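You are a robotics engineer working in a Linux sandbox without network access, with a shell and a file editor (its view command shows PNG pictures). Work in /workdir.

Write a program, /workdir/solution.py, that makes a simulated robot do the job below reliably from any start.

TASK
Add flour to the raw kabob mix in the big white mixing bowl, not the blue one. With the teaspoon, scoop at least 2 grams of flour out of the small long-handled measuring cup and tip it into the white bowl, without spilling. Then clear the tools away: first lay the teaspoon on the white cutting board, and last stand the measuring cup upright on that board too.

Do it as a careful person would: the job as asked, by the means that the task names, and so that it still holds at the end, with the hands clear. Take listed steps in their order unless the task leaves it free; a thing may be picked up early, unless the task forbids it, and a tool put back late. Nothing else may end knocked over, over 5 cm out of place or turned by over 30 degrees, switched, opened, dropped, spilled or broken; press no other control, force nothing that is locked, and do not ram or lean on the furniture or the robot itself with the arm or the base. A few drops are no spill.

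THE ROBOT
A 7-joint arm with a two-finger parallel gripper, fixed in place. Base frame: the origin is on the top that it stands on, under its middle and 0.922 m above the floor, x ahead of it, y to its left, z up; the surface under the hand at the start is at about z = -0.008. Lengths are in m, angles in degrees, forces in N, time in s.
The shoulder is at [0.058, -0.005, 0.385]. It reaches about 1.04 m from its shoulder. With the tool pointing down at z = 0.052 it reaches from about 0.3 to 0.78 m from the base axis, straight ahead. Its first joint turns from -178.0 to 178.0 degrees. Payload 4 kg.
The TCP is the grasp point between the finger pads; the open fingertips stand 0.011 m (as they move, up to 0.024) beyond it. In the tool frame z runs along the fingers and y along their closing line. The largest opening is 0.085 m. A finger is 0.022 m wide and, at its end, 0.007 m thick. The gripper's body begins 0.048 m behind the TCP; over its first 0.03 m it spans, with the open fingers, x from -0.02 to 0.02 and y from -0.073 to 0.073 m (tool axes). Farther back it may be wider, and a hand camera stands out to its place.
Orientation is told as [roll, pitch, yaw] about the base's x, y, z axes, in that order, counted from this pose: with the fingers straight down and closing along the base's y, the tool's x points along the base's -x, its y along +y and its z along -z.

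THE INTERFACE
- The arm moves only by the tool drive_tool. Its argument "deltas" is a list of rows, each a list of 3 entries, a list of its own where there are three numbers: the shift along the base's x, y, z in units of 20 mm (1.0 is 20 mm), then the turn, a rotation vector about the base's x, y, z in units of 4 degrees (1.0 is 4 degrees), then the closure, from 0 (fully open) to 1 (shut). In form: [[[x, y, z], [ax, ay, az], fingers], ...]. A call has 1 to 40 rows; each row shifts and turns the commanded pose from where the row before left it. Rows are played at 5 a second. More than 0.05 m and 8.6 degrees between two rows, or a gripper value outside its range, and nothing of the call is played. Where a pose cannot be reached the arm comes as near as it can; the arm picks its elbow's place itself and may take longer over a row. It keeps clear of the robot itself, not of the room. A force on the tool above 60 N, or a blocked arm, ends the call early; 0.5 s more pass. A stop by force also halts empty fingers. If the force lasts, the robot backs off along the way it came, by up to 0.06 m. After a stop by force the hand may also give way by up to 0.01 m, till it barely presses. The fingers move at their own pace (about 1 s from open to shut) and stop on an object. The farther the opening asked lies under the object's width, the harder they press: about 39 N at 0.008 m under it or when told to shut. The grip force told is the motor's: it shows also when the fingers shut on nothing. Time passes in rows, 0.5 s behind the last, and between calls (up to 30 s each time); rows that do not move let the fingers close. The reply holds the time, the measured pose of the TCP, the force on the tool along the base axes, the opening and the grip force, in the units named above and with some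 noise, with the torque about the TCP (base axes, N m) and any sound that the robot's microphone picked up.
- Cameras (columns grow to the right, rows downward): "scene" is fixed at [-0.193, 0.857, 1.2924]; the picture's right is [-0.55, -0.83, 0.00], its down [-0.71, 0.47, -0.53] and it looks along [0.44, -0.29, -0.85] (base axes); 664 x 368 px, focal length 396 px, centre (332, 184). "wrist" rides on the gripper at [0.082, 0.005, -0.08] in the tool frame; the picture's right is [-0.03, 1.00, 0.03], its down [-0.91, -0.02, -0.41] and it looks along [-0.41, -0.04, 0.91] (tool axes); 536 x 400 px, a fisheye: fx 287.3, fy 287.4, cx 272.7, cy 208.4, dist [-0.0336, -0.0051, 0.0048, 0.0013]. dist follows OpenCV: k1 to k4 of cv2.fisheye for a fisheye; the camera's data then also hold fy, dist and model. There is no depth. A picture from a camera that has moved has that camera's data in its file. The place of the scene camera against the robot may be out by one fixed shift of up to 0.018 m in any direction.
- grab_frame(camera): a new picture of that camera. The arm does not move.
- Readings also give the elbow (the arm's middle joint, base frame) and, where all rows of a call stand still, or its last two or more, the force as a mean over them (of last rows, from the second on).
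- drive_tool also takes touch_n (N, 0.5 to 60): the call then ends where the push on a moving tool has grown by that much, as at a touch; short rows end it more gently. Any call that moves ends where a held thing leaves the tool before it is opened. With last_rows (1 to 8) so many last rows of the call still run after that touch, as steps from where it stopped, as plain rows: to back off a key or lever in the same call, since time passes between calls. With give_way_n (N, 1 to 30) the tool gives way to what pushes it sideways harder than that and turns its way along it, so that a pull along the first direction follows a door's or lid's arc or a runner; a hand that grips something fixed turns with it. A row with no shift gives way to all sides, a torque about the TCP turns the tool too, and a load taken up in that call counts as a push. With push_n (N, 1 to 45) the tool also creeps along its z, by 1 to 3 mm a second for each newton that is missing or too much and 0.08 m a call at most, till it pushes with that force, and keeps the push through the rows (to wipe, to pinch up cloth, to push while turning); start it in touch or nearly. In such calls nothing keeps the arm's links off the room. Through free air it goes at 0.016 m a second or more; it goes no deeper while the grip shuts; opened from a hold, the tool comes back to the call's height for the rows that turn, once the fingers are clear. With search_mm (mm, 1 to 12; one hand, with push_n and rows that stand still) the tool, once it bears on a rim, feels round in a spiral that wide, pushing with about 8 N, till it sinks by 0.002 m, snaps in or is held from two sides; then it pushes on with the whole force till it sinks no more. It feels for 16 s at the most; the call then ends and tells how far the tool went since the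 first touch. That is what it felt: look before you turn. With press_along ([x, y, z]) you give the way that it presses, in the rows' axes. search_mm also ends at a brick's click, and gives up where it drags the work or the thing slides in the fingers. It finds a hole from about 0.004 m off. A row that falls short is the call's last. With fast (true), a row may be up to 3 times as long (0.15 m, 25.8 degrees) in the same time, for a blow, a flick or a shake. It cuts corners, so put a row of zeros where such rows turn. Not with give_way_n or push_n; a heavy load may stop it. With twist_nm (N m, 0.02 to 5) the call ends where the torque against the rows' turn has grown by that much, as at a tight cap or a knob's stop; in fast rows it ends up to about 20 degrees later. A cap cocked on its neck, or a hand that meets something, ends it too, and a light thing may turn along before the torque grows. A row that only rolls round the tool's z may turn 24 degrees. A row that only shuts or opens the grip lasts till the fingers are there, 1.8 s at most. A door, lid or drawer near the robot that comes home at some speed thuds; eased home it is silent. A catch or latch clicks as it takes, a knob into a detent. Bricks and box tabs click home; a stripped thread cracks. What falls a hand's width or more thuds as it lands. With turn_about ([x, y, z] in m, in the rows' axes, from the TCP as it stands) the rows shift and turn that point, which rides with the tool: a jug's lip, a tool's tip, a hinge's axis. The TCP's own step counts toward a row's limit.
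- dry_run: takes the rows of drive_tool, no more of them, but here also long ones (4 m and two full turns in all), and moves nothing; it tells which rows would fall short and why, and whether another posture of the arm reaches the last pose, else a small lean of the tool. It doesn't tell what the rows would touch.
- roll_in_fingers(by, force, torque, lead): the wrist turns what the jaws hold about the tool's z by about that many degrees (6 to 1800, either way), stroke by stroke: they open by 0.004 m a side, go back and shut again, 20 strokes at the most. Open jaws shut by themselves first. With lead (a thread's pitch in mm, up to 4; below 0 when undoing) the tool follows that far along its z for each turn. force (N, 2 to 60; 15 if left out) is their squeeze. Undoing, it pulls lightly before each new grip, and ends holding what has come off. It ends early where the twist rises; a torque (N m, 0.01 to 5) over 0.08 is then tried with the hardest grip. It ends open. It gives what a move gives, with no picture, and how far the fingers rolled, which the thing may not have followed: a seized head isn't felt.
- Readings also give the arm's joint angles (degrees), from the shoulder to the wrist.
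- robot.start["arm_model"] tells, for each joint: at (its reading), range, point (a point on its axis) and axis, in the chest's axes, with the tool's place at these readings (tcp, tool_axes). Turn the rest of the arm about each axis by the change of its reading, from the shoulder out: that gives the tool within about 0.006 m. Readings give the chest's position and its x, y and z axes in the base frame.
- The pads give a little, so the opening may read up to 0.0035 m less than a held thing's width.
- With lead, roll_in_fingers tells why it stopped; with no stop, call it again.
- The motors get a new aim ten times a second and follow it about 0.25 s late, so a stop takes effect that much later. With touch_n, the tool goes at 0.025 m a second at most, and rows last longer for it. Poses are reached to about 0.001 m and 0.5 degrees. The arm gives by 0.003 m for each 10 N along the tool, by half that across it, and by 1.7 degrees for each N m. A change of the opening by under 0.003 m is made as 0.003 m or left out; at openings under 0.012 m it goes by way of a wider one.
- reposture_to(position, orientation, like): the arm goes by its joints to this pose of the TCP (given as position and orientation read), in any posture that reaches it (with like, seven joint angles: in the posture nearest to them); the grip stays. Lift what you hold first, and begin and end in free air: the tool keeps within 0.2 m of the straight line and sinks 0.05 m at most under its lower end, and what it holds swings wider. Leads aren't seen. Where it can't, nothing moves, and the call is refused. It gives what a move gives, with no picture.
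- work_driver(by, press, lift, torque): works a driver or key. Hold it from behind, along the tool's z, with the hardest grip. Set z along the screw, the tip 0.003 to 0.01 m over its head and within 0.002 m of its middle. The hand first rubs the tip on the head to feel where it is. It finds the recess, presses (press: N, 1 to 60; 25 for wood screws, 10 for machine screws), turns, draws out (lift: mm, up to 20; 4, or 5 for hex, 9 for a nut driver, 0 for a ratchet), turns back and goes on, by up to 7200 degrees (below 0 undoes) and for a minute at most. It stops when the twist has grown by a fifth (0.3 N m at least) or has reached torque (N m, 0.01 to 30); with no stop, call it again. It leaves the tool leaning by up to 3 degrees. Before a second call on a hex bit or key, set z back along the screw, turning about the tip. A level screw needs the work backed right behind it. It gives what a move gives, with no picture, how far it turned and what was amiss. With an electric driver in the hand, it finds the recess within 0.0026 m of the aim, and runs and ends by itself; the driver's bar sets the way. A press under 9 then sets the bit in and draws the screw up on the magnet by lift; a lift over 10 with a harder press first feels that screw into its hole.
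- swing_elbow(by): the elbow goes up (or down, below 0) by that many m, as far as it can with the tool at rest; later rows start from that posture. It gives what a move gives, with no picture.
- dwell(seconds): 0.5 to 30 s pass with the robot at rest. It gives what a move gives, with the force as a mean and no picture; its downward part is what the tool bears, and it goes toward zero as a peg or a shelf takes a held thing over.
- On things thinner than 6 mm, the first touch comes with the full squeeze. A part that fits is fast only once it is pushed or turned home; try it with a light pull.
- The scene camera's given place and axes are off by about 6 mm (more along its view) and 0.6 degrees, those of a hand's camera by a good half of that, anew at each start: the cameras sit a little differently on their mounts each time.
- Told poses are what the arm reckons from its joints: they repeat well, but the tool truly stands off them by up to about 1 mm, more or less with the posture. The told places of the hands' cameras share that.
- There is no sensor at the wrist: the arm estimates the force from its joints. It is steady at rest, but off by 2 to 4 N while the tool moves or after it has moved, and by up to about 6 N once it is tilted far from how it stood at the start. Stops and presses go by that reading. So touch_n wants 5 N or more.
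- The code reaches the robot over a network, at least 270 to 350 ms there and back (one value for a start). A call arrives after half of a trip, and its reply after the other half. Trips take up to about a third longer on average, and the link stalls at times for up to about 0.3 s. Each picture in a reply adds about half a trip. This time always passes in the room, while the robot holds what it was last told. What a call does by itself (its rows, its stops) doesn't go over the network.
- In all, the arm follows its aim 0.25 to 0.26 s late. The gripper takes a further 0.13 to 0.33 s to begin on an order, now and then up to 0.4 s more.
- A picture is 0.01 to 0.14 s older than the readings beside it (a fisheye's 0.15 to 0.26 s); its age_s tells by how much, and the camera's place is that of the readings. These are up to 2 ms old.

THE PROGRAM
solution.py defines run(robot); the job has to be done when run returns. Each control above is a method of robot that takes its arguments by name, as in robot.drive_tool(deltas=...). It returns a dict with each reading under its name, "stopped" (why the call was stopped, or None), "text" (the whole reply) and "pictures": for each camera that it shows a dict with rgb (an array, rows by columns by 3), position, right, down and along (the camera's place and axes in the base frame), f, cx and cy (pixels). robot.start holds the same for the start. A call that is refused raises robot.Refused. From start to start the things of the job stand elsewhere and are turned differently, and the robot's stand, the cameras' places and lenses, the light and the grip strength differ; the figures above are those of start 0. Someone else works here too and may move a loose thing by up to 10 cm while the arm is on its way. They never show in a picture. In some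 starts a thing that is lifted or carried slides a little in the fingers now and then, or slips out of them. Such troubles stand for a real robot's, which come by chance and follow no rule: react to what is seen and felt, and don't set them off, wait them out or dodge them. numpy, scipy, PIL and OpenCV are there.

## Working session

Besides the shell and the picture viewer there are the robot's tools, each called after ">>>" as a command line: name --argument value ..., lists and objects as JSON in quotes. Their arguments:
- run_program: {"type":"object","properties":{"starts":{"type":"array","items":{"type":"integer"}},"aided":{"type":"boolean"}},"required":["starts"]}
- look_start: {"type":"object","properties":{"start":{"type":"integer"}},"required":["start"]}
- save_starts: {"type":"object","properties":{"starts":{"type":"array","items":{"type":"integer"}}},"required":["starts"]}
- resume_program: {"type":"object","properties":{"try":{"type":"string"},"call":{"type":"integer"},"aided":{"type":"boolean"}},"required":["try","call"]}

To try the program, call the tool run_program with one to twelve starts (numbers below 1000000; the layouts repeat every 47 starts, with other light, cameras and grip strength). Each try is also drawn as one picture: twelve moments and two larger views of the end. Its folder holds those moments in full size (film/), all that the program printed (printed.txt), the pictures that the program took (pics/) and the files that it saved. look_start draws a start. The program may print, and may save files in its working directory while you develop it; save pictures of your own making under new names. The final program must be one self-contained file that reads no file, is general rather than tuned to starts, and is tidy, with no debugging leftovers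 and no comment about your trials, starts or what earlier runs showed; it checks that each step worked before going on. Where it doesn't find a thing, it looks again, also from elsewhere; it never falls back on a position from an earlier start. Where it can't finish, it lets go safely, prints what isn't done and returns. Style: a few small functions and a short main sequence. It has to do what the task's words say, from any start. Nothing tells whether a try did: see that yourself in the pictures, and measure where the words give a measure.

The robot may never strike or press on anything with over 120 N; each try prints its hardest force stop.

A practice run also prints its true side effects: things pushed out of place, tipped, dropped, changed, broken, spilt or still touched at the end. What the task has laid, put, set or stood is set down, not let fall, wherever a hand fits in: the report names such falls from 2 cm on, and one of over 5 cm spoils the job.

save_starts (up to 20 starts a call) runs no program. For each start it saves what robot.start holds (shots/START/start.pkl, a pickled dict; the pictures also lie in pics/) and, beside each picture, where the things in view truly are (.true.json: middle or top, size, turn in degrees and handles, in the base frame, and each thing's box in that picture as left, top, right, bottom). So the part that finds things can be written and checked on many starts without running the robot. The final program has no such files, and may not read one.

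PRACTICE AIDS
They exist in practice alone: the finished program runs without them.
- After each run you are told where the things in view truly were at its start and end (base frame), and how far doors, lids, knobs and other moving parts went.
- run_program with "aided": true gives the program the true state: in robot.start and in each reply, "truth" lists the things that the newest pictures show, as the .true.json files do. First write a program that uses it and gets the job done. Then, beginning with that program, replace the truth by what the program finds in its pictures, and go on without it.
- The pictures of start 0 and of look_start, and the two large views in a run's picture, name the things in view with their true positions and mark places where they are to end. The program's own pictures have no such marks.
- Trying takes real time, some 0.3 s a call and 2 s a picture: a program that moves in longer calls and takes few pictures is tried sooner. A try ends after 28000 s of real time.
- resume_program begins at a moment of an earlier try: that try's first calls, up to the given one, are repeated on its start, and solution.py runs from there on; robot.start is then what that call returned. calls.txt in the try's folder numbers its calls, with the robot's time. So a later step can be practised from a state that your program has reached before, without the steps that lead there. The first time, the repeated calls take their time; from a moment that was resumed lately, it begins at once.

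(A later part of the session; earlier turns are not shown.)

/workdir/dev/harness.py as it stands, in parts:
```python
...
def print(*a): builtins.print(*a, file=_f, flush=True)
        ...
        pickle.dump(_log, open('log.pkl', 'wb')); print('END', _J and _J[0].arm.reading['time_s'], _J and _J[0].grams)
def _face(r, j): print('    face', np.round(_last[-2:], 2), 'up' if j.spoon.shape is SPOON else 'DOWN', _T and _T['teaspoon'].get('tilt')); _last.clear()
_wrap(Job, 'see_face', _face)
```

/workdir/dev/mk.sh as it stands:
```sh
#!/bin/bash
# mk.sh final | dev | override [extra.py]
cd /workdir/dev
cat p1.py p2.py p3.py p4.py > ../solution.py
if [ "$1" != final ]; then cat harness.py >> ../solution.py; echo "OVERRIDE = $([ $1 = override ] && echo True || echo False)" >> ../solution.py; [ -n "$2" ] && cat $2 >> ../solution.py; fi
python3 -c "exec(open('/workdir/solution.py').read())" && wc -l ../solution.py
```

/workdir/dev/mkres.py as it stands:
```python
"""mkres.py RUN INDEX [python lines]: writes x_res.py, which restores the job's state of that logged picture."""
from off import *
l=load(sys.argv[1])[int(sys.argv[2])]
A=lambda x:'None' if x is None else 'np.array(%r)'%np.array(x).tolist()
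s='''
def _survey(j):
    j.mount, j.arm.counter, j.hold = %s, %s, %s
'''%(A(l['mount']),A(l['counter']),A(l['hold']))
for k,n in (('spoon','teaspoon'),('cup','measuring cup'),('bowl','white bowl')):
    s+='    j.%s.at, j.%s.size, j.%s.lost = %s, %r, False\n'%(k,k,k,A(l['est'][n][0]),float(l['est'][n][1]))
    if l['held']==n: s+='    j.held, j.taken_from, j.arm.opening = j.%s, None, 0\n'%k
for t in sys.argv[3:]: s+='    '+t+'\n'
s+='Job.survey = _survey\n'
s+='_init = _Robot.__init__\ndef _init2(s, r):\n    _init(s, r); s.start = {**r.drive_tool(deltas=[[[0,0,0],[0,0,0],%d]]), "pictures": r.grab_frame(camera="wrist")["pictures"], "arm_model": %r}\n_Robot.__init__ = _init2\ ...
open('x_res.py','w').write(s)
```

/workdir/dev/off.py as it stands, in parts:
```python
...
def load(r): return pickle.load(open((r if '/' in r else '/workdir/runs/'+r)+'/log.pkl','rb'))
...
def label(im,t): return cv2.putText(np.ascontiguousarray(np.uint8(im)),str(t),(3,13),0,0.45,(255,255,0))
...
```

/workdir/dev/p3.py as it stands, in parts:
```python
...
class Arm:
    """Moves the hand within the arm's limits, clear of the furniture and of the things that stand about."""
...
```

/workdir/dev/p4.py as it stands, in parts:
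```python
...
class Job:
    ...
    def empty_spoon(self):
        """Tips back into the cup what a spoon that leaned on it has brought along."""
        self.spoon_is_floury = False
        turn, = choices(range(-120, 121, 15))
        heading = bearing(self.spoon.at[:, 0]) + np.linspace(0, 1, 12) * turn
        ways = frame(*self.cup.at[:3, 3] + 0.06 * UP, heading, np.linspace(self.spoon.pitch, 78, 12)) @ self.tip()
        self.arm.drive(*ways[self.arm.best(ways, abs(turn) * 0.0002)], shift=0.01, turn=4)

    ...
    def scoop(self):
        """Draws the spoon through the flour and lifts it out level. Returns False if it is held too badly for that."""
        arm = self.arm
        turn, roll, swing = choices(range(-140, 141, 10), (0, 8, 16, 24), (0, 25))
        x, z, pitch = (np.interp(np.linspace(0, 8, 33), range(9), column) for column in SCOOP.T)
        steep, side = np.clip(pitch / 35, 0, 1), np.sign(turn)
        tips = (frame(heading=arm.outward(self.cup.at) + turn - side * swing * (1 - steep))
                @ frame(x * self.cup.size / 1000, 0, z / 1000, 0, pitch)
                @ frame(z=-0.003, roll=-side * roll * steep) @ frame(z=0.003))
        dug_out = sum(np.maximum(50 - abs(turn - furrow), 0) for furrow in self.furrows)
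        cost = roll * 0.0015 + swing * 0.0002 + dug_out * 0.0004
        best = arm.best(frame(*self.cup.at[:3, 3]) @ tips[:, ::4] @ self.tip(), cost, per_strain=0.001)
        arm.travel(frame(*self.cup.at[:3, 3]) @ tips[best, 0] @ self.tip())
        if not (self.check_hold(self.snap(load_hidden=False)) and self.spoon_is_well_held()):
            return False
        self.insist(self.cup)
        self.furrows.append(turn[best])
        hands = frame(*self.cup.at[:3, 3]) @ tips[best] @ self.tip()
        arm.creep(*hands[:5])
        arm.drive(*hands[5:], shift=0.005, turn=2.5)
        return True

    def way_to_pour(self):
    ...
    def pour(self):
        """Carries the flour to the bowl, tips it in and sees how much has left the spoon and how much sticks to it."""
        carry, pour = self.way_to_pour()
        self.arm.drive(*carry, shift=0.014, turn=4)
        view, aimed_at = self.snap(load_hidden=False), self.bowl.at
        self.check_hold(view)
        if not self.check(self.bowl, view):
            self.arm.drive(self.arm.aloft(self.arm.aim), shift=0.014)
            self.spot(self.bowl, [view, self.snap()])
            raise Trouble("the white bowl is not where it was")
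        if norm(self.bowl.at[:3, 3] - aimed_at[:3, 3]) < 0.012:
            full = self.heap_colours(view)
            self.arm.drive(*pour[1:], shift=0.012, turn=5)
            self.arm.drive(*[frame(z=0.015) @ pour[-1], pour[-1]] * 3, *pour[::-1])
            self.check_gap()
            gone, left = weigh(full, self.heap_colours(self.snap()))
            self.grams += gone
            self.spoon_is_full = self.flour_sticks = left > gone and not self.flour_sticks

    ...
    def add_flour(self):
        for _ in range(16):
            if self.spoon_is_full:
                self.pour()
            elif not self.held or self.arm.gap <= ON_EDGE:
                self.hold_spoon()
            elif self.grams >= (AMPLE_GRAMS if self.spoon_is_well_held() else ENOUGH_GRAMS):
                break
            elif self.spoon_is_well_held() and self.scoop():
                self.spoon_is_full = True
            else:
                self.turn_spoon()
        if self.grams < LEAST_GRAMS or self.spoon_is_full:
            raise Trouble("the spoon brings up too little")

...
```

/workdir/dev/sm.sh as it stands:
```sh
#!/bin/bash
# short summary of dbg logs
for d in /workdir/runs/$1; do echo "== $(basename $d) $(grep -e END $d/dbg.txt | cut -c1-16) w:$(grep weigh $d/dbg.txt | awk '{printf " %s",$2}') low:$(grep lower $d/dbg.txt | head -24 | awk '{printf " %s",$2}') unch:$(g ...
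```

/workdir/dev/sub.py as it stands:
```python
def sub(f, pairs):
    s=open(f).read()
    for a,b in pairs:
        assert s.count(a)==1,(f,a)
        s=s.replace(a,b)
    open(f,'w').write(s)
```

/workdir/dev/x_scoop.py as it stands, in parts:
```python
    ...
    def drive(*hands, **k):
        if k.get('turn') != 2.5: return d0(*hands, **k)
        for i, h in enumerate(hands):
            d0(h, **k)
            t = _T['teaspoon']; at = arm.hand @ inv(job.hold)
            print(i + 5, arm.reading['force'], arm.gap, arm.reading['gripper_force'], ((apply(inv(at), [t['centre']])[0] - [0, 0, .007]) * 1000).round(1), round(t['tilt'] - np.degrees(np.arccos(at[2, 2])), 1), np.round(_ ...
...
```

>>> run_program --starts '[282,294,295,296,297,298,299,300,301,302,303,304]'

```text
start 282: the program ran to its end; ended at 269 s after 93 calls; force stops 0; side effects: none; picture: runs/060_start282/film.png
truly, at the start (base frame, m): teaspoon middle [0.479, 0.47, -0.001], turned 1.0 degrees; measuring cup of flour middle [0.632, 0.377, 0.014], turned 33.0 degrees; mixing bowl middle [0.866, 0.24, 0.05], turned 135.0 degrees; cutting board middle [0.308, 0.732, -0.002], turned -45.0 degrees; bamboo skewer middle [0.389, 0.559, 0.005], turned 45.0 degrees; bamboo skewer middle [0.386, 0.566, 0.005], turned 46.0 degrees; bamboo skewer middle [0.401, 0.551, 0.005], turned 43.0 degrees; bamboo skewer middle [0.383, 0.572, 0.005], turned 47.0 degrees; bamboo skewer middle [0.398, 0.558, 0.005], turned 44.0 degrees; piece of green pepper middle [0.348, 0.641, 0.015], turned -107.0 degrees; piece of green pepper middle [0.309, 0.678, 0.012], turned -47.0 degrees; piece of green pepper middle [0.383, 0.66, 0.016], turned -110.0 degrees; tomato wedge middle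 [0.403, 0.646, 0.017], turned 115.0 degrees; piece of green pepper middle [0.317, 0.715, 0.017], turned -80.0 degrees; piece of green pepper middle [0.36, 0.697, 0.012], turned -71.0 degrees; short zucchini piece middle [0.269, 0.723, 0.016], turned -172.0 degrees
truly, at the end (base frame, m): teaspoon middle [0.156, 0.726, 0.01], turned 124.0 degrees; measuring cup of flour middle [0.282, 0.605, 0.026], turned -46.0 degrees; mixing bowl middle [0.866, 0.24, 0.05], turned 135.0 degrees; cutting board middle [0.308, 0.732, -0.002], turned -45.0 degrees; piece of green pepper middle [0.309, 0.678, 0.012], turned -47.0 degrees; piece of green pepper middle [0.348, 0.641, 0.015], turned -107.0 degrees; short zucchini piece middle [0.269, 0.723, 0.016], turned -172.0 degrees; piece of green pepper middle [0.317, 0.715, 0.017], turned -80.0 degrees; piece of green pepper middle [0.309, 0.75, 0.024], turned -92.0 degrees; piece of green pepper middle [0.338, 0.722, 0.012], turned -20.0 degrees; piece of green pepper middle [0.36, 0.697, 0.012], turned -71.0 degrees; piece of green pepper middle [0.383, 0.66, 0.016], turned -110.0 degrees; piece of green pepper middle [0.325, 0.759, 0.019], turned -131.0 degrees; piece of green pepper middle [0.259, 0.766, 0.011], turned -54.0 degrees; bamboo skewer middle [0.383, 0.572, 0.005], turned 47.0 degrees; tomato wedge middle [0.403, 0.646, 0.017], turned 115.0 degrees

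start 294: the program ran to its end; ended at 303 s after 106 calls; force stops 0; side effects: none; picture: runs/060_start294/film.png
truly, at the start (base frame, m): teaspoon middle [0.512, 0.597, 0.004], turned 62.0 degrees; measuring cup of flour middle [0.494, 0.376, 0.019], turned -126.0 degrees; mixing bowl middle [0.729, 0.256, 0.054], turned 137.0 degrees; cutting board middle [0.252, 0.787, 0.003], turned -40.0 degrees; pillar candle middle [0.725, -0.082, 0.362], turned -62.0 degrees; potted orchid middle [0.821, 0.021, 0.499], turned -66.0 degrees; pastry brush middle [0.415, -0.009, 0.003], turned 131.0 degrees; raw kabob mix middle [0.729, 0.256, 0.023]
truly, at the end (base frame, m): teaspoon middle [0.092, 0.768, 0.016], turned 128.0 degrees; measuring cup of flour middle [0.225, 0.671, 0.031], turned -26.0 degrees; mixing bowl middle [0.729, 0.256, 0.054], turned 137.0 degrees; cutting board middle [0.252, 0.787, 0.003], turned -40.0 degrees; piece of green pepper middle [0.257, 0.732, 0.017], turned -43.0 degrees; short zucchini piece middle [0.213, 0.774, 0.021], turned -168.0 degrees; piece of green pepper middle [0.3, 0.698, 0.019], turned -102.0 degrees; piece of green pepper middle [0.261, 0.771, 0.022], turned -76.0 degrees; piece of green pepper middle [0.251, 0.805, 0.028], turned -87.0 degrees; piece of green pepper middle [0.283, 0.78, 0.017], turned -16.0 degrees; piece of green pepper middle [0.307, 0.756, 0.017], turned -65.0 degrees; piece of green pepper middle [0.2, 0.817, 0.016], turned -48.0 degrees; piece of green pepper middle [0.335, 0.719, 0.021], turned -105.0 degrees; piece of green pepper middle [0.268, 0.817, 0.023], turned -125.0 degrees; piece of green pepper middle [0.246, 0.836, 0.02], turned -113.0 degrees; bamboo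 skewer middle [0.341, 0.631, 0.01], turned 51.0 degrees

start 295: the program ran to its end; ended at 626 s after 241 calls; force stops 0; side effects: none; picture: runs/060_start295/film.png
truly, at the start (base frame, m): teaspoon middle [0.366, 0.297, 0.005], turned 48.0 degrees; measuring cup of flour middle [0.406, 0.181, 0.02], turned -131.0 degrees; mixing bowl middle [0.637, 0.084, 0.055], turned 124.0 degrees; cutting board middle [0.313, 0.738, 0.004], turned -47.0 degrees; bamboo skewer middle [0.405, 0.551, 0.011], turned 41.0 degrees; bamboo skewer middle [0.394, 0.559, 0.011], turned 43.0 degrees; bamboo skewer middle [0.403, 0.558, 0.011], turned 42.0 degrees; bamboo skewer middle [0.391, 0.566, 0.011], turned 44.0 degrees; bamboo skewer middle [0.388, 0.573, 0.011], turned 45.0 degrees; piece of green pepper middle [0.353, 0.644, 0.021], turned -108.0 degrees; tomato wedge middle [0.409, 0.646, 0.022], turned 113.0 degrees; piece of green pepper middle [0.389, 0.661, 0.021], turned -111.0 degrees; piece of red onion middle [0.495, 0.644, 0.017], turned 53.0 degrees; piece of green pepper middle [0.314, 0.683, 0.018], turned -48.0 degrees
truly, at the end (base frame, m): teaspoon middle [0.167, 0.73, 0.016], turned 132.0 degrees; measuring cup of flour middle [0.281, 0.612, 0.031], turned -48.0 degrees; mixing bowl middle [0.637, 0.084, 0.055], turned 124.0 degrees; cutting board middle [0.313, 0.738, 0.004], turned -47.0 degrees; piece of green pepper middle [0.314, 0.683, 0.018], turned -48.0 degrees; short zucchini piece middle [0.274, 0.731, 0.021], turned -174.0 degrees; piece of green pepper middle [0.353, 0.644, 0.021], turned -108.0 degrees; piece of green pepper middle [0.325, 0.719, 0.024], turned -79.0 degrees; piece of green pepper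 middle [0.315, 0.754, 0.029], turned -93.0 degrees; piece of green pepper middle [0.343, 0.727, 0.018], turned -22.0 degrees; piece of green pepper middle [0.365, 0.7, 0.017], turned -72.0 degrees; piece of green pepper middle [0.389, 0.661, 0.021], turned -111.0 degrees; piece of green pepper middle [0.33, 0.764, 0.023], turned -131.0 degrees; piece of green pepper middle [0.263, 0.774, 0.017], turned -56.0 degrees; piece of green pepper middle [0.311, 0.784, 0.02], turned -119.0 degrees; tomato wedge middle [0.409, 0.646, 0.022], turned 113.0 degrees

start 296: the program ran to its end; ended at 360 s after 119 calls; force stops 0; side effects: none; picture: runs/060_start296/film.png
truly, at the start (base frame, m): teaspoon middle [0.444, 0.236, 0.002], turned -176.0 degrees; measuring cup of flour middle [0.67, 0.313, 0.017], turned 12.0 degrees; mixing bowl middle [0.673, 0.001, 0.053], turned 119.0 degrees; cutting board middle [0.375, 0.684, 0.001], turned -51.0 degrees; bamboo skewer middle [0.437, 0.497, 0.009], turned 39.0 degrees; bamboo skewer middle [0.435, 0.504, 0.009], turned 40.0 degrees; bamboo skewer middle [0.433, 0.512, 0.009], turned 40.0 degrees; bamboo skewer middle [0.448, 0.488, 0.009], turned 37.0 degrees; bamboo skewer middle [0.446, 0.495, 0.009], turned 38.0 degrees; piece of green pepper middle [0.405, 0.586, 0.019], turned -113.0 degrees; piece of green pepper middle [0.369, 0.628, 0.015], turned -54.0 degrees; short zucchini piece middle [0.334, 0.679, 0.02], turned -179.0 degrees; piece of green pepper middle [0.444, 0.601, 0.019], turned -116.0 degrees; piece of green pepper middle [0.38, 0.667, 0.02], turned -87.0 degrees; tomato wedge middle [0.463, 0.585, 0.021], turned 109.0 degrees; piece of green pepper middle [0.424,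 0.643, 0.015], turned -76.0 degrees
truly, at the end (base frame, m): teaspoon middle [0.206, 0.694, 0.014], turned 131.0 degrees; measuring cup of flour middle [0.321, 0.565, 0.029], turned -48.0 degrees; mixing bowl middle [0.673, 0.001, 0.053], turned 119.0 degrees; cutting board middle [0.375, 0.684, 0.001], turned -51.0 degrees; piece of green pepper middle [0.369, 0.628, 0.015], turned -54.0 degrees; short zucchini piece middle [0.334, 0.679, 0.02], turned -179.0 degrees; piece of green pepper middle [0.405, 0.586, 0.019], turned -113.0 degrees; piece of green pepper middle [0.38, 0.667, 0.02], turned -87.0 degrees; piece of green pepper middle [0.378, 0.703, 0.025], turned -97.0 degrees; piece of green pepper middle [0.404, 0.671, 0.015], turned -27.0 degrees; piece of green pepper middle [0.424, 0.643, 0.015], turned -76.0 degrees; piece of green pepper middle [0.33, 0.725, 0.015], turned -58.0 degrees; piece of green pepper middle [0.444, 0.601, 0.019], turned -116.0 degrees; piece of green pepper middle [0.397, 0.711, 0.021], turned -137.0 degrees; piece of green pepper middle [0.379, 0.734, 0.017], turned -124.0 degrees; bamboo skewer middle [0.433, 0.512, 0.009], turned 40.0 degrees
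truly, parts that move: cutlery drawer slides from 0 (shut) to 364 (open) mm: 0 at the start, 0 to 0 on the way, 0 at the end

start 297: the program ran to its end; ended at 579 s after 217 calls; force stops 0; side effects: none; picture: runs/060_start297/film.png
truly, at the start (base frame, m): teaspoon middle [0.436, 0.519, -0.002], turned -176.0 degrees; measuring cup of flour middle [0.393, 0.345, 0.013], turned 119.0 degrees; mixing bowl middle [0.633, 0.173, 0.048], turned -59.0 degrees; cutting board middle [0.231, 0.82, -0.003], turned -40.0 degrees; pastry brush middle [0.394, 0.044, -0.004], turned 148.0 degrees; raw kabob mix middle [0.633, 0.174, 0.017]; pillar candle middle [0.766, -0.078, 0.369], turned -12.0 degrees; bowl of cilantro chutney middle [0.473, -0.175, 0.02], turned -40.0 degrees; potted orchid middle [0.849, 0.042, 0.5], turned -15.0 degrees
truly, at the end (base frame, m): teaspoon middle [0.084, 0.794, 0.01], turned 129.0 degrees; measuring cup of flour middle [0.206, 0.694, 0.025], turned 139.0 degrees; mixing bowl middle [0.633, 0.173, 0.048], turned -59.0 degrees; cutting board middle [0.231, 0.82, -0.003], turned -40.0 degrees; piece of green pepper middle [0.279, 0.735, 0.014], turned -101.0 degrees; piece of green pepper middle [0.237, 0.767, 0.011], turned -42.0 degrees; bamboo skewer middle [0.319, 0.67, 0.004], turned 52.0 degrees; bamboo skewer middle [0.323, 0.664, 0.004], turned 51.0 degrees; bamboo skewer middle [0.326, 0.657, 0.004], turned 50.0 degrees; piece of green pepper middle [0.312, 0.757, 0.015], turned -104.0 degrees; bamboo skewer middle [0.335, 0.657, 0.004], turned 49.0 degrees; bamboo skewer middle [0.338, 0.651, 0.004], turned 48.0 degrees; piece of green pepper middle [0.244, 0.803, 0.017], turned -70.0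 degrees; tomato wedge middle [0.333, 0.745, 0.016], turned 120.0 degrees; piece of green pepper middle [0.286, 0.791, 0.011], turned -66.0 degrees; short zucchini piece middle [0.194, 0.807, 0.015], turned -167.0 degrees

start 298: the program ran to its end; ended at 229 s after 85 calls; force stops 0; side effects: none; picture: runs/060_start298/film.png
truly, at the start (base frame, m): teaspoon middle [0.483, 0.486, 0.005], turned 35.0 degrees; measuring cup of flour middle [0.63, 0.473, 0.021], turned -7.0 degrees; mixing bowl middle [0.824, 0.296, 0.057], turned 71.0 degrees; cutting board middle [0.273, 0.796, 0.004], turned -42.0 degrees; bamboo skewer middle [0.364, 0.626, 0.011], turned 48.0 degrees; bamboo skewer middle [0.361, 0.632, 0.011], turned 49.0 degrees; bamboo skewer middle [0.377, 0.619, 0.011], turned 47.0 degrees; bamboo skewer middle [0.358, 0.639, 0.011], turned 50.0 degrees; bamboo skewer middle [0.373, 0.625, 0.011], turned 48.0 degrees; piece of green pepper middle [0.318, 0.707, 0.021], turned -103.0 degrees; piece of green pepper middle [0.277, 0.742, 0.018], turned -44.0 degrees; piece of green pepper middle [0.354, 0.728, 0.022], turned -106.0 degrees; tomato wedge middle [0.374, 0.715, 0.024], turned 118.0 degrees; short zucchini piece middle [0.234, 0.784, 0.023], turned -169.0 degrees; piece of green pepper middle [0.281, 0.781, 0.023], turned -76.0 degrees; piece of green pepper middle [0.327, 0.765, 0.018], turned -67.0 degrees
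truly, at the end (base frame, m): teaspoon middle [0.114, 0.781, 0.017], turned 119.0 degrees; measuring cup of flour middle [0.25, 0.672, 0.032], turned -27.0 degrees; mixing bowl middle [0.824, 0.296, 0.057], turned 71.0 degrees; cutting board middle [0.273, 0.796, 0.004], turned -42.0 degrees; piece of green pepper middle [0.277, 0.742, 0.018], turned -44.0 degrees; piece of green pepper middle [0.318, 0.707, 0.021], turned -103.0 degrees; short zucchini piece middle [0.234, 0.784, 0.023], turned -169.0 degrees; piece of green pepper middle [0.281, 0.781, 0.023], turned -76.0 degrees; piece of green pepper middle [0.271, 0.815, 0.03], turned -85.0 degrees; piece of green pepper middle [0.327, 0.765, 0.018], turned -67.0 degrees; piece of green pepper middle [0.354, 0.728, 0.022], turned -106.0 degrees; piece of green pepper middle [0.302, 0.79, 0.019], turned -17.0 degrees; bamboo skewer middle [0.358, 0.639, 0.011], turned 50.0 degrees; piece of green pepper middle [0.219, 0.828, 0.018], turned -49.0 degrees; piece of green pepper middle [0.288, 0.826, 0.025], turned -127.0 degrees; bamboo skewer middle [0.361, 0.632, 0.011], turned 49.0 degrees

start 299: the program ran to its end; ended at 361 s after 126 calls; force stops 0; side effects: none; picture: runs/060_start299/film.png
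truly, at the start (base frame, m): teaspoon middle [0.402, 0.277, 0.002], turned 141.0 degrees; measuring cup of flour middle [0.575, 0.375, 0.017], turned 117.0 degrees; mixing bowl middle [0.562, 0.048, 0.052], turned 132.0 degrees; cutting board middle [0.312, 0.715, 0.001], turned -48.0 degrees; raw kabob mix middle [0.563, 0.047, 0.021]; bamboo skewer middle [0.393, 0.525, 0.008], turned 40.0 degrees; bamboo skewer middle [0.391, 0.532, 0.008], turned 41.0 degrees; bamboo skewer middle [0.382, 0.534, 0.008], turned 42.0 degrees; bamboo skewer middle [0.379, 0.541, 0.008], turned 43.0 degrees; bamboo skewer middle [0.377, 0.548, 0.008], turned 43.0 degrees
truly, at the end (base frame, m): teaspoon middle [0.147, 0.715, 0.014], turned 120.0 degrees; measuring cup of flour middle [0.255, 0.598, 0.029], turned -49.0 degrees; mixing bowl middle [0.562, 0.048, 0.052], turned 132.0 degrees; cutting board middle [0.312, 0.715, 0.001], turned -48.0 degrees; short zucchini piece middle [0.271, 0.707, 0.019], turned -176.0 degrees; piece of green pepper middle [0.309, 0.659, 0.015], turned -51.0 degrees; piece of green pepper middle [0.319, 0.699, 0.02], turned -84.0 degrees; piece of green pepper middle [0.346, 0.62, 0.018], turned -110.0 degrees; piece of green pepper middle [0.315, 0.735, 0.025], turned -95.0 degrees; piece of green pepper middle [0.266, 0.752, 0.015], turned -55.0 degrees; piece of green pepper middle [0.342, 0.704, 0.015], turned -24.0 degrees; piece of green pepper middle [0.363, 0.677, 0.015], turned -73.0 degrees; piece of green pepper middle [0.333, 0.743, 0.02], turned -132.0 degrees; piece of green pepper middle [0.385, 0.637, 0.018], turned -113.0 degrees; piece of green pepper middle [0.314, 0.764, 0.017], turned -121.0 degrees; bamboo skewer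 middle [0.377, 0.548, 0.008], turned 43.0 degrees

start 300: the program ran to its end; ended at 261 s after 94 calls; force stops 0; side effects: none; picture: runs/060_start300/film.png
truly, at the start (base frame, m): teaspoon middle [0.546, 0.567, 0.006], turned 25.0 degrees; measuring cup of flour middle [0.515, 0.385, 0.021], turned 128.0 degrees; mixing bowl middle [0.826, 0.391, 0.055], turned 50.0 degrees; cutting board middle [0.336, 0.842, 0.005], turned -43.0 degrees; pastry brush middle [0.489, 0.058, 0.005], turned 100.0 degrees
truly, at the end (base frame, m): teaspoon middle [0.21, 0.851, 0.018], turned 80.0 degrees; measuring cup of flour middle [0.316, 0.719, 0.032], turned 122.0 degrees; mixing bowl middle [0.826, 0.391, 0.055], turned 50.0 degrees; cutting board middle [0.336, 0.842, 0.005], turned -43.0 degrees; piece of green pepper middle [0.381, 0.752, 0.022], turned -104.0 degrees; bamboo skewer middle [0.42, 0.684, 0.013], turned 49.0 degrees; bamboo skewer middle [0.423, 0.677, 0.013], turned 48.0 degrees; piece of green pepper middle [0.34, 0.788, 0.019], turned -45.0 degrees; bamboo skewer middle [0.426, 0.67, 0.013], turned 47.0 degrees; bamboo skewer middle [0.435, 0.67, 0.013], turned 46.0 degrees; bamboo skewer middle [0.438, 0.663, 0.013], turned 46.0 degrees; piece of green pepper middle [0.417, 0.772, 0.022], turned -107.0 degrees; tomato wedge middle [0.437, 0.759, 0.025], turned 117.0 degrees; piece of green pepper middle [0.345, 0.827, 0.024], turned -79.0 degrees; piece of green pepper middle [0.391, 0.809, 0.019], turned -68.0 degrees; short zucchini piece middle [0.297, 0.832, 0.023], turned -170.0 degrees

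start 301: the program ran to its end; ended at 387 s after 133 calls; force stops 0; side effects: none; picture: runs/060_start301/film.png
truly, at the start (base frame, m): teaspoon middle [0.548, 0.542, 0.006], turned -93.0 degrees; measuring cup of flour middle [0.594, 0.43, 0.021], turned -142.0 degrees; mixing bowl middle [0.772, 0.228, 0.056], turned 26.0 degrees; cutting board middle [0.291, 0.751, 0.004], turned -42.0 degrees; pillar candle middle [0.77, -0.111, 0.369], turned -2.0 degrees; pastry brush middle [0.461, -0.064, 0.004], turned 143.0 degrees; potted orchid middle [0.858, -0.017, 0.508], turned -21.0 degrees; raw kabob mix middle [0.771, 0.228, 0.024]; bowl of cilantro chutney middle [0.493, -0.253, 0.028], turned -42.0 degrees
truly, at the end (base frame, m): teaspoon middle [0.126, 0.738, 0.017], turned 137.0 degrees; measuring cup of flour middle [0.275, 0.63, 0.032], turned -27.0 degrees; mixing bowl middle [0.772, 0.228, 0.056], turned 26.0 degrees; cutting board middle [0.291, 0.751, 0.004], turned -42.0 degrees; piece of green pepper middle [0.295, 0.696, 0.018], turned -44.0 degrees; short zucchini piece middle [0.252, 0.74, 0.022], turned -170.0 degrees; piece of green pepper middle [0.337, 0.661, 0.02], turned -103.0 degrees; piece of green pepper middle [0.301, 0.735, 0.023], turned -78.0 degrees; piece of green pepper middle [0.292, 0.771, 0.029], turned -89.0 degrees; piece of green pepper middle [0.322, 0.743, 0.018], turned -17.0 degrees; piece of green pepper middle [0.346, 0.719, 0.018], turned -67.0 degrees; piece of green pepper middle [0.373, 0.681, 0.021], turned -105.0 degrees; piece of green pepper middle [0.241, 0.784, 0.017], turned -49.0 degrees; piece of green pepper middle [0.308, 0.781, 0.023], turned -125.0 degrees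; bamboo skewer middle [0.378, 0.592, 0.012], turned 50.0 degrees; tomato wedge middle [0.394, 0.668, 0.023], turned 118.0 degrees

start 302: the program ran to its end; ended at 268 s after 92 calls; force stops 0; side effects: none; picture: runs/060_start302/film.png
truly, at the start (base frame, m): teaspoon middle [0.487, 0.481, 0.004], turned 58.0 degrees; measuring cup of flour middle [0.572, 0.43, 0.019], turned -151.0 degrees; mixing bowl middle [0.778, 0.302, 0.054], turned -42.0 degrees; cutting board middle [0.296, 0.773, 0.002], turned -43.0 degrees; pillar candle middle [0.733, -0.132, 0.372], turned -61.0 degrees; pastry brush middle [0.411, -0.065, 0.002], turned 137.0 degrees; raw kabob mix middle [0.778, 0.303, 0.023]
truly, at the end (base frame, m): teaspoon middle [0.14, 0.766, 0.015], turned 126.0 degrees; measuring cup of flour middle [0.268, 0.648, 0.03], turned -42.0 degrees; mixing bowl middle [0.778, 0.302, 0.054], turned -42.0 degrees; cutting board middle [0.296, 0.773, 0.002], turned -43.0 degrees; piece of green pepper middle [0.299, 0.718, 0.017], turned -45.0 degrees; short zucchini piece middle [0.257, 0.763, 0.021], turned -171.0 degrees; piece of green pepper middle [0.341, 0.681, 0.019], turned -105.0 degrees; piece of green pepper middle [0.305, 0.757, 0.021], turned -79.0 degrees; piece of green pepper middle [0.296, 0.792, 0.027], turned -91.0 degrees; piece of green pepper middle [0.327, 0.764, 0.016], turned -19.0 degrees; piece of green pepper middle [0.351, 0.739, 0.016], turned -68.0 degrees; piece of green pepper middle [0.377, 0.701, 0.02], turned -108.0 degrees; piece of green pepper middle [0.246, 0.807, 0.016], turned -50.0 degrees; piece of green pepper middle [0.313, 0.802, 0.022], turned -128.0 degrees; piece of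 green pepper middle [0.292, 0.822, 0.019], turned -115.0 degrees; tomato wedge middle [0.398, 0.687, 0.022], turned 117.0 degrees

start 303: the program ran to its end; ended at 392 s after 150 calls; force stops 0; side effects: none; picture: runs/060_start303/film.png
truly, at the start (base frame, m): teaspoon middle [0.544, 0.528, 0.001], turned -105.0 degrees; measuring cup of flour middle [0.638, 0.441, 0.017], turned 48.0 degrees; mixing bowl middle [0.819, 0.267, 0.052], turned 119.0 degrees; cutting board middle [0.308, 0.752, 0.0], turned -44.0 degrees; bamboo skewer middle [0.387, 0.581, 0.008], turned 46.0 degrees; bamboo skewer middle [0.384, 0.588, 0.008], turned 47.0 degrees; bamboo skewer middle [0.381, 0.595, 0.008], turned 48.0 degrees; bamboo skewer middle [0.398, 0.574, 0.008], turned 44.0 degrees; bamboo skewer middle [0.396, 0.581, 0.008], turned 45.0 degrees; piece of green pepper middle [0.347, 0.662, 0.017], turned -105.0 degrees; piece of green pepper middle [0.308, 0.697, 0.014], turned -46.0 degrees; short zucchini piece middle [0.269, 0.74, 0.018], turned -172.0 degrees; piece of green pepper middle [0.383, 0.684, 0.018], turned -108.0 degrees; tomato wedge middle [0.403, 0.671, 0.02], turned 116.0 degrees; piece of green pepper middle [0.315, 0.736, 0.019], turned -76.0 degrees; piece of green pepper middle [0.36, 0.72, 0.015], turned -69.0 degrees
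truly, at the end (base frame, m): teaspoon middle [0.152, 0.735, 0.013], turned 115.0 degrees; measuring cup of flour middle [0.266, 0.639, 0.028], turned -30.0 degrees; mixing bowl middle [0.819, 0.267, 0.052], turned 119.0 degrees; cutting board middle [0.308, 0.752, 0.0], turned -44.0 degrees; short zucchini piece middle [0.269, 0.74, 0.018], turned -172.0 degrees; piece of green pepper middle [0.308, 0.697, 0.014], turned -46.0 degrees; piece of green pepper middle [0.315, 0.736, 0.019], turned -76.0 degrees; piece of green pepper middle [0.347, 0.662, 0.017], turned -105.0 degrees; piece of green pepper middle [0.309, 0.771, 0.026], turned -87.0 degrees; piece of green pepper middle [0.26, 0.785, 0.014], turned -51.0 degrees; piece of green pepper middle [0.337, 0.745, 0.014], turned -19.0 degrees; piece of green pepper middle [0.36, 0.72, 0.015], turned -69.0 degrees; piece of green pepper middle [0.383, 0.684, 0.018], turned -108.0 degrees; piece of green pepper middle [0.326, 0.783, 0.02], turned -131.0 degrees; piece of green pepper middle [0.307, 0.8, 0.017], turned -116.0 degrees; bamboo skewer middle [0.381, 0.595, 0.008], turned 48.0 degrees

start 304: the program ran to its end; ended at 473 s after 195 calls; force stops 0; side effects: none; picture: runs/060_start304/film.png
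truly, at the start (base frame, m): teaspoon middle [0.495, 0.469, 0.006], turned -155.0 degrees; measuring cup of flour middle [0.613, 0.407, 0.021], turned 176.0 degrees; mixing bowl middle [0.801, 0.2, 0.055], turned 100.0 degrees; cutting board middle [0.317, 0.731, 0.004], turned -47.0 degrees; pillar candle middle [0.716, -0.199, 0.364], turned -92.0 degrees; pastry brush middle [0.388, -0.093, 0.005], turned 125.0 degrees; potted orchid middle [0.829, -0.095, 0.497], turned -50.0 degrees; bowl of cilantro chutney middle [0.432, -0.264, 0.027], turned -47.0 degrees; oil dish middle [0.337, -0.333, 0.02], turned -47.0 degrees
truly, at the end (base frame, m): teaspoon middle [0.169, 0.716, 0.017], turned 125.0 degrees; measuring cup of flour middle [0.282, 0.613, 0.032], turned -61.0 degrees; mixing bowl middle [0.801, 0.2, 0.055], turned 100.0 degrees; cutting board middle [0.317, 0.731, 0.004], turned -47.0 degrees; piece of green pepper middle [0.315, 0.679, 0.018], turned -49.0 degrees; short zucchini piece middle [0.278, 0.722, 0.022], turned -173.0 degrees; piece of green pepper middle [0.322, 0.716, 0.024], turned -82.0 degrees; piece of green pepper middle [0.352, 0.642, 0.021], turned -108.0 degrees; piece of green pepper middle [0.317, 0.75, 0.032], turned -92.0 degrees; piece of green pepper middle [0.344, 0.723, 0.019], turned -22.0 degrees; piece of green pepper middle [0.366, 0.697, 0.018], turned -72.0 degrees; piece of green pepper middle [0.387, 0.66, 0.022], turned -111.0 degrees; piece of green pepper middle [0.334, 0.76, 0.027], turned -133.0 degrees; piece of green pepper middle [0.271, 0.765, 0.018], turned -54.0 degrees; piece of green pepper middle [0.317, 0.778, 0.021], turned -120.0 degrees; tomato wedge middle [0.406, 0.646, 0.023], turned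 113.0 degrees
```

```bash
cd /workdir/dev; ./sm.sh '060*'
```

```text
== 060_start282 END 269.0 5.3870 w: 3.49/0.00 1.90/0.02 low: 1.0 0.1 0.2 unch: 1.0 0.93 z: -0.0084 {}
== 060_start294 END 302.8 3.9612 w: 1.80/0.01 1.29/0.00 0.87/0.18 low: -0.1 0.6 0.6 unch: 0.98 0.95 z: -0.0022 {}
== 060_start295 END 625.6 4.7127 w: 2.10/0.11 0.90/0.37 0.74/0.87 0.98/0.53 low: 0.9 0.4 0.4 -1.3 0.4 0.2 0.3 0.5 -0.7 0.5 3.0 0.2 unch: 1.0 0.94 z: -0.0026 {}
 1    #16 take_spoon/straddle_spoon/insist     STOPPED drive_tool stopped in row 7: the held thing left the tool; the commanded pose is now the m
 1    #32 take_spoon/straddle_spoon/insist     STOPPED drive_tool stopped in row 8: the held thing left the tool; the commanded pose is now the m
 1    #49 attempt/lay_spoon/put_down     check teaspoon False [0.12] (array([-0.11, -0.11]), 1.014) -2
== 060_start296 END 359.5 3.8466 w: 2.16/0.11 1.68/0.19 low: 1.0 0.8 3.7 0.7 unch: 0.98 0.96 z: -0.0057 {}
 1    #9 take_spoon/straddle_spoon/insist     check teaspoon False [0.03] (array([ 0.381, -0.238]), 0.996) 4
 1    #9 take_spoon/straddle_spoon/insist Trouble: the teaspoon is not where it was
== 060_start297 END 578.8 3.8290 w: 1.37/0.03 1.77/0.15 0.69/0.35 low: 0.4 -0.3 -0.8 0.7 -0.6 0.7 0.1 0.5 0.7 2.2 0.8 unch: 0.99 0.97 z: -0.0092 {}
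 1    #13 take_spoon/straddle_spoon/insist     STOPPED drive_tool stopped in row 4: the held thing left the tool; the commanded pose is now the m
 1    #29 take_spoon/straddle_spoon/insist     STOPPED drive_tool stopped in row 8: the held thing left the tool; the commanded pose is now the m
== 060_start298 END 228.6 3.5262 w: 3.53/0.29 low: 0.4 2.1 -2.4 unch: 0.99 0.96 z: -0.002 {}
== 060_start299 END 360.8 4.7167 w: 2.52/0.20 2.20/0.14 low: 1.0 -0.1 1.0 -0.0 0.8 unch: 0.97 0.95 z: -0.0059 {}
 1    #9 take_spoon/straddle_spoon/insist     check teaspoon False [0.04] (array([ 0.39 , -0.216]), 0.995) 1
 1    #9 take_spoon/straddle_spoon/insist Trouble: the teaspoon is not where it was
== 060_start300 END 260.6 4.8767 w: 3.01/0.00 1.87/0.04 low: 0.5 0.9 0.6 unch: 0.98 0.91 z: -0.0007 {}
== 060_start301 END 386.7 4.2207 w: 1.71/0.00 0.53/0.08 1.98/0.06 low: 1.3 -0.3 1.3 -0.4 0.1 unch: 0.98 0.95 z: -0.0019 {}
 2    #22 add_flour/scoop/insist Trouble: the arm fell short
== 060_start302 END 267.8 3.8704 w: 2.55/0.09 1.32/0.25 low: 1.1 0.1 0.4 unch: 0.97 0.97 z: -0.0037 {}
== 060_start303 END 391.9 4.0283 w: 2.35/0.00 1.68/0.00 low: 1.2 0.8 0.0 0.8 -2.8 0.8 -0.2 -0.6 0.8 0.8 0.9 unch: 1.0 0.96 z: -0.0062 {}
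== 060_start304 END 472.4 4.1160 w: 2.28/0.00 1.84/0.00 low: 0.7 -0.1 -0.4 1.0 -0.5 0.9 2.4 -0.9 0.6 -0.7 1.0 0.1 -1.0 0.7 -0.9 0.6 0.4 0.3 unch: 0.99 0.91 z: -0.0019 {}
```

```bash
cd /workdir/dev; grep -A22 "^#20 " ../runs/060_start301/dbg.txt | cut -c1-130; echo; grep -B12 -A8 "weigh 0.74" ../runs/060_start295/dbg.txt | cut -c1-130; echo; sed -n '/^#8 /,/scoop\/insist/p' ../runs/060_start304/dbg.txt | grep -v -e best -e lower| awk '/^#/{printf "%s %s ",$1,$2} /check/{print $4,$NF} /hold/{print}'
```

```text
#20 attempt/add_flour/pour 227.4 [ 54  66  33  59  11  54 -88] 0.0072 51.6
    weigh 0.53/0.08
    best scoop room 1 [[24.0, 88.0, 66.0], [-43.0, 67.0, 112.0]]
#21 attempt/add_flour/scoop 240.0 [46 76  1 24 24 85 66] 0.0072 51.5
    hold [0.47] [ 0.1 -0.6  3. ] [-0.5 -2.3 -0.5] None None
#22 add_flour/scoop/insist 240.0 [46 76  1 24 24 85 66] 0.0072 51.5
    check measuring cup True [0.55] (array([ 0.451, -0.001]), 1.006) 0
Trouble: the arm fell short
    best scoop room 25 [[-29.0, 77.0, -50.0], [59.0, 44.0, -117.0]]
Trouble: the arm fell short
    best scoop room 25 [[-29.0, 77.0, -50.0], [59.0, 44.0, -117.0]]
#23 attempt/add_flour/scoop 270.5 [ 28  70  -3  40 -26  75 -50] 0.0072 51.4
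    hold [0.32] [ 0.3 -0.2  3.2] [-0.  -2.  -2.9] None None
#24 add_flour/scoop/insist 270.5 [ 28  70  -3  40 -26  75 -50] 0.0072 51.4
    check measuring cup True [0.56] (array([ 0.449, -0.001]), 1.006) 0
    best way_to_pour room 34 [[49.0, 55.0, -102.0], [-56.0, 44.0, -72.0]]
#25 attempt/add_flour/pour 292.5 [ 57  71  48  54  -7  60 -77] 0.0072 51.8
    hold [0.38] [ 0.2 -0.5  3.2] [-0.5 -2.7 -1.8] None None
    check white bowl True [0.43] (array([ 0.721, -0.068]), 0.98) 0
#26 attempt/add_flour/pour 305.7 [ 57  71  49  54  -8  60 -77] 0.0072 51.4
    weigh 1.98/0.06
    best lay_spoon room 30 [[-46.0, 45.0, 99.0], [-49.0, 43.0, 103.0]]
#27 attempt/lay_spoon/put_down 314.9 [ 48  82 -63  61  43  43  48] 0.0072 51.3

#41 take_spoon/straddle_spoon/insist 440.2 [  47   78    3   48   18   79 -145] 0.0234 0.1
    check teaspoon True [0.31] (array([ 0.471, -0.143]), 1.014) -2
    best scoop room 23 [[-39.0, 43.0, -44.0], [39.0, 54.0, -153.0]]
#42 attempt/add_flour/scoop 454.8 [ 13  42  -4 109 -35  41 -47] 0.0066 28.8
    hold [0.41] [ 3.4 -0.   2.8] [ 0.7 -3.  -2. ] None None
#43 add_flour/scoop/insist 454.8 [ 13  42  -4 109 -35  41 -47] 0.0066 28.8
    check measuring cup True [0.51] (array([ 0.473, -0.263]), 1.001) 0
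    best way_to_pour room 32 [[34.0, 71.0, -142.0], [-84.0, 36.0, -45.0]]
#44 attempt/add_flour/pour 476.9 [  46   77   52   38  -14   93 -108] 0.0066 28.8
    hold [0.48] [5.  0.3 4.2] [ 0.2 -6.1 -3.7] None None
    check white bowl True [0.45] (array([ 0.704, -0.193]), 1.01) 0
#45 attempt/add_flour/pour 488.5 [  45   77   50   38  -12   93 -109] 0.0066 28.2
    weigh 0.74/0.87
    best way_to_pour room 43 [[34.0, 88.0, -127.0], [44.0, 87.0, 44.0]]
#46 attempt/add_flour/pour 493.6 [ 69  62  52  92  -1  40 -87] 0.0066 28.3
    hold [0.4] [4.7 0.2 4.4] [ 0.7 -6.6 -3.2] None None
    check white bowl True [0.43] (array([ 0.704, -0.194]), 1.01) 0
#47 attempt/add_flour/pour 510.5 [ 68  62  51  92   0  41 -88] 0.0063 27.9
    weigh 0.98/0.53
    best lay_spoon room 28 [[-56.0, 41.0, 106.0], [-60.0, 38.0, 112.0]]
#48 attempt/lay_spoon/put_down 523.5 [ 44  86 -68  64  52  38  43] 0.0059 27.7

#8 take_spoon/reach_for/insist [0.47] -1
#9 take_spoon/straddle_spoon/insist [0.34] -1
#10 add_flour/turn_spoon/put_down [0.35] -3
#11 take_spoon/reach_for/insist [0.29] 24
#12 take_spoon/level_spoon/insist [0.31] 19
#13 take_spoon/straddle_spoon/insist [0.32] 10
#14 take_spoon/level_spoon/insist [0.35] 10
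#15 take_spoon/straddle_spoon/insist [0.32] 10
#16 attempt/add_flour/scoop     hold [0.34] [-7.2  0.4  2.5] [ 2.3 -1.6  0.1] None None
#17 add_flour/scoop/insist 
```

```bash
cd /workdir/dev; cat > t31.py <<'E'
from off import *
ims=[]
for n,ids in (('060_start295',[44,45,46,47]),('060_start301',[22,23,25,26])):
    L=load(n); ims.append(np.hstack([label(cv2.resize(L[i]['pic']['rgb'][:230,170:380],None,fx=2,fy=2),n+' %d'%i) for i in ids]))
cv2.imwrite('m.png',np.vstack(ims)[...,::-1])
E
python3 t31.py; awk '$2>=239 && $2<=272' ../runs/060_start301/calls.txt | tr '\n' ';'
```

```text
82 240.0 s drive_tool;83 240.4 s grab_frame;84 240.9 s grab_frame;85 243.8 s drive_tool;86 252.7 s drive_tool;87 255.2 s drive_tool;88 256.4 s drive_tool;89 258.9 s drive_tool;90 260.1 s drive_tool;91 268.7 s reposture_to;92 270.5 s drive_tool;93 270.8 s grab_frame;94 271.4 s grab_frame;
```

View /workdir/dev/m.png

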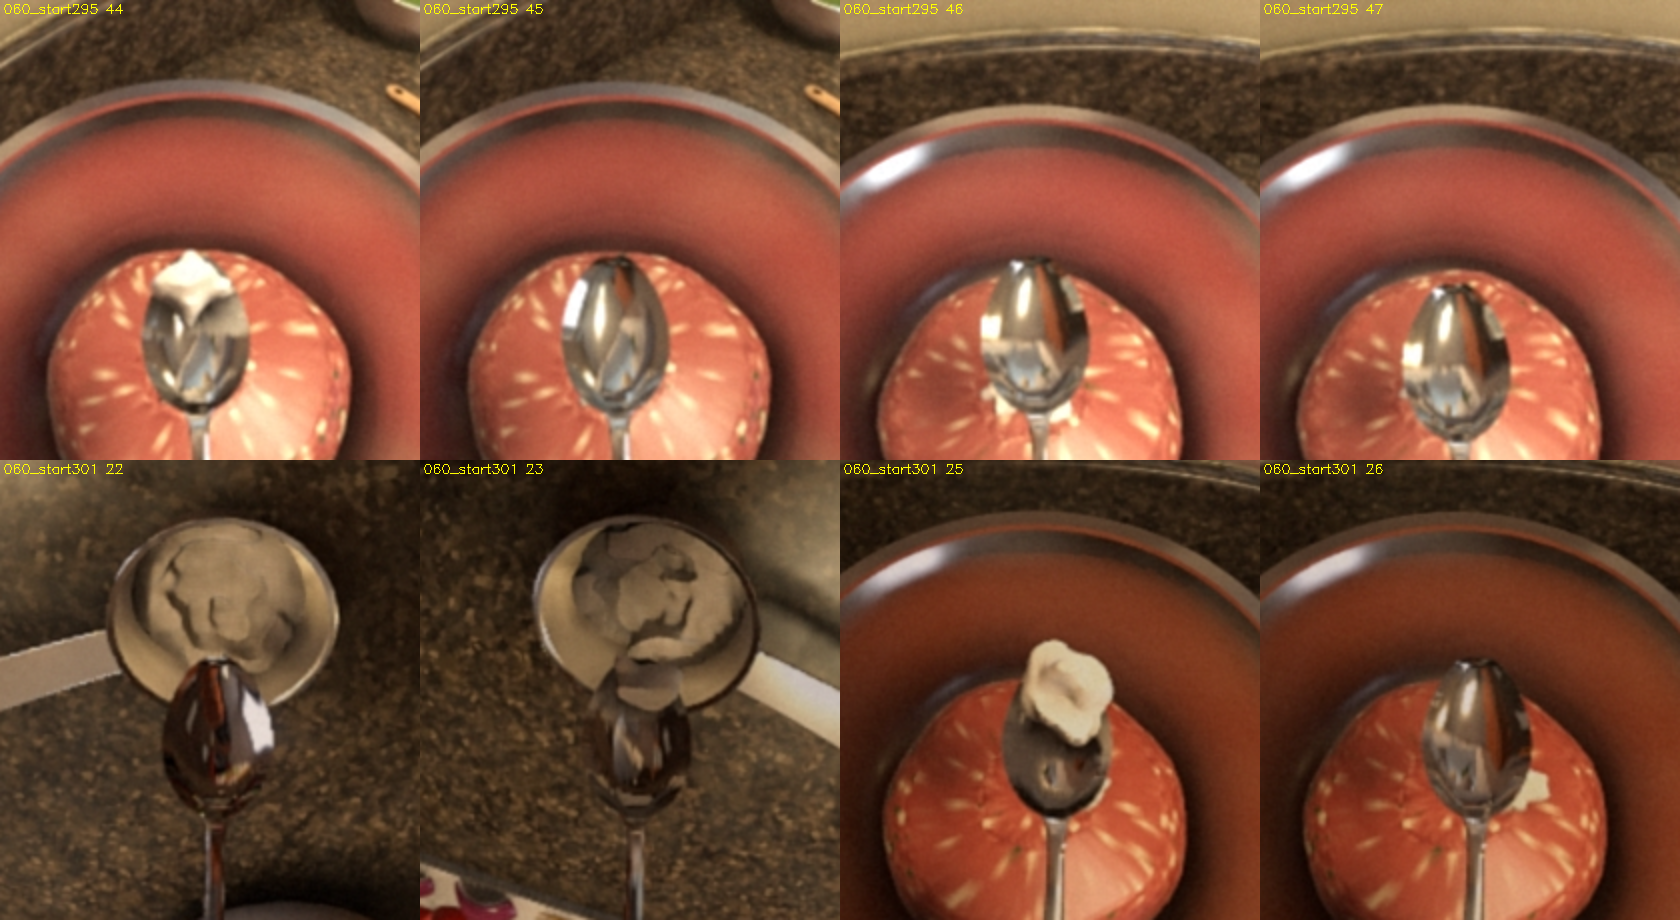

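```bash
cd /workdir/dev; python3 - <<'E'
from sub import sub
sub('p4.py',[
('''            self.grams += gone
''','''            self.grams += 0 if self.flour_sticks else gone
'''),
('''        arm.drive(*hands[5:], shift=0.005, turn=2.5)
        return True
''','''        self.spoon_is_floury = True
        arm.drive(*hands[5:], shift=0.005, turn=2.5)
        return True
'''),
('''                self.spoon_is_full = True
''','''                self.spoon_is_full, self.spoon_is_floury = True, False
'''),
('''"""Tips back into the cup what a spoon that leaned on it has brought along."""''','''"""Tips back into the cup what the spoon has taken up from lying in it, or in a scoop that was cut short."""'''),
])
sub('harness.py',[("def _face(r, j)","""_drive0 = Arm.drive
def _drive(a, *hands, **k):
    try: return _drive0(a, *hands, **k)
    except Trouble as e:
        if 'fell short' in str(e): print('    SHORT', a.reading['joint angles'], a.reading['force'], a.reading['text'][:160].replace('\\n', ' | '))
        raise
Arm.drive = _drive
def _face(r, j)""")])
E
grep "best scoop" ../runs/060_start301/dbg.txt; python3 mkres.py 060_start301 22 "j.grams = 2.24; j.furrows = [np.array([-100.]), np.array([-70.])]; j.board = True; j.make_room = lambda: None; j.lay_spoon = j.stand_cup = j.withdraw = lambda: None"; ./mk.sh dev x_res.py
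```

```text
    best scoop room 29 [[-28.0, 70.0, -78.0], [44.0, 60.0, -111.0]]
    best scoop room 30 [[-31.0, 56.0, -83.0], [40.0, 69.0, -112.0]]
    best scoop room 1 [[24.0, 88.0, 66.0], [-43.0, 67.0, 112.0]]
    best scoop room 25 [[-29.0, 77.0, -50.0], [59.0, 44.0, -117.0]]
    best scoop room 25 [[-29.0, 77.0, -50.0], [59.0, 44.0, -117.0]]
1209 ../solution.py
```

>>> resume_program --try "060_start301" --call 84 --aided true

```text
start 301: the program ran to its end; ended at 323 s after 34 calls; force stops 0; side effects: teaspoon is still touched; picture: runs/061_start301/film.png
truly, at the start (base frame, m): teaspoon middle [0.548, 0.542, 0.006], turned -93.0 degrees; measuring cup of flour middle [0.594, 0.43, 0.021], turned -142.0 degrees; mixing bowl middle [0.772, 0.228, 0.056], turned 26.0 degrees; cutting board middle [0.291, 0.751, 0.004], turned -42.0 degrees; pillar candle middle [0.77, -0.111, 0.369], turned -2.0 degrees; pastry brush middle [0.461, -0.064, 0.004], turned 143.0 degrees; potted orchid middle [0.858, -0.017, 0.508], turned -21.0 degrees; raw kabob mix middle [0.771, 0.228, 0.024]; bowl of cilantro chutney middle [0.493, -0.253, 0.028], turned -42.0 degrees
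truly, at the end (base frame, m): teaspoon middle [0.731, 0.163, 0.154], turned 58.0 degrees; measuring cup of flour middle [0.594, 0.43, 0.021], turned -141.0 degrees; mixing bowl middle [0.772, 0.229, 0.056], turned 27.0 degrees; cutting board middle [0.291, 0.751, 0.004], turned -42.0 degrees; raw kabob mix middle [0.771, 0.228, 0.024]; potted orchid middle [0.858, -0.017, 0.508], turned -21.0 degrees; pillar candle middle [0.77, -0.111, 0.369], turned -2.0 degrees; pastry brush middle [0.461, -0.064, 0.004], turned 143.0 degrees; framed landscape print middle [1.044, 0.421, 0.144], turned -127.0 degrees; small easel middle [1.074, 0.399, 0.135], turned -127.0 degrees
```

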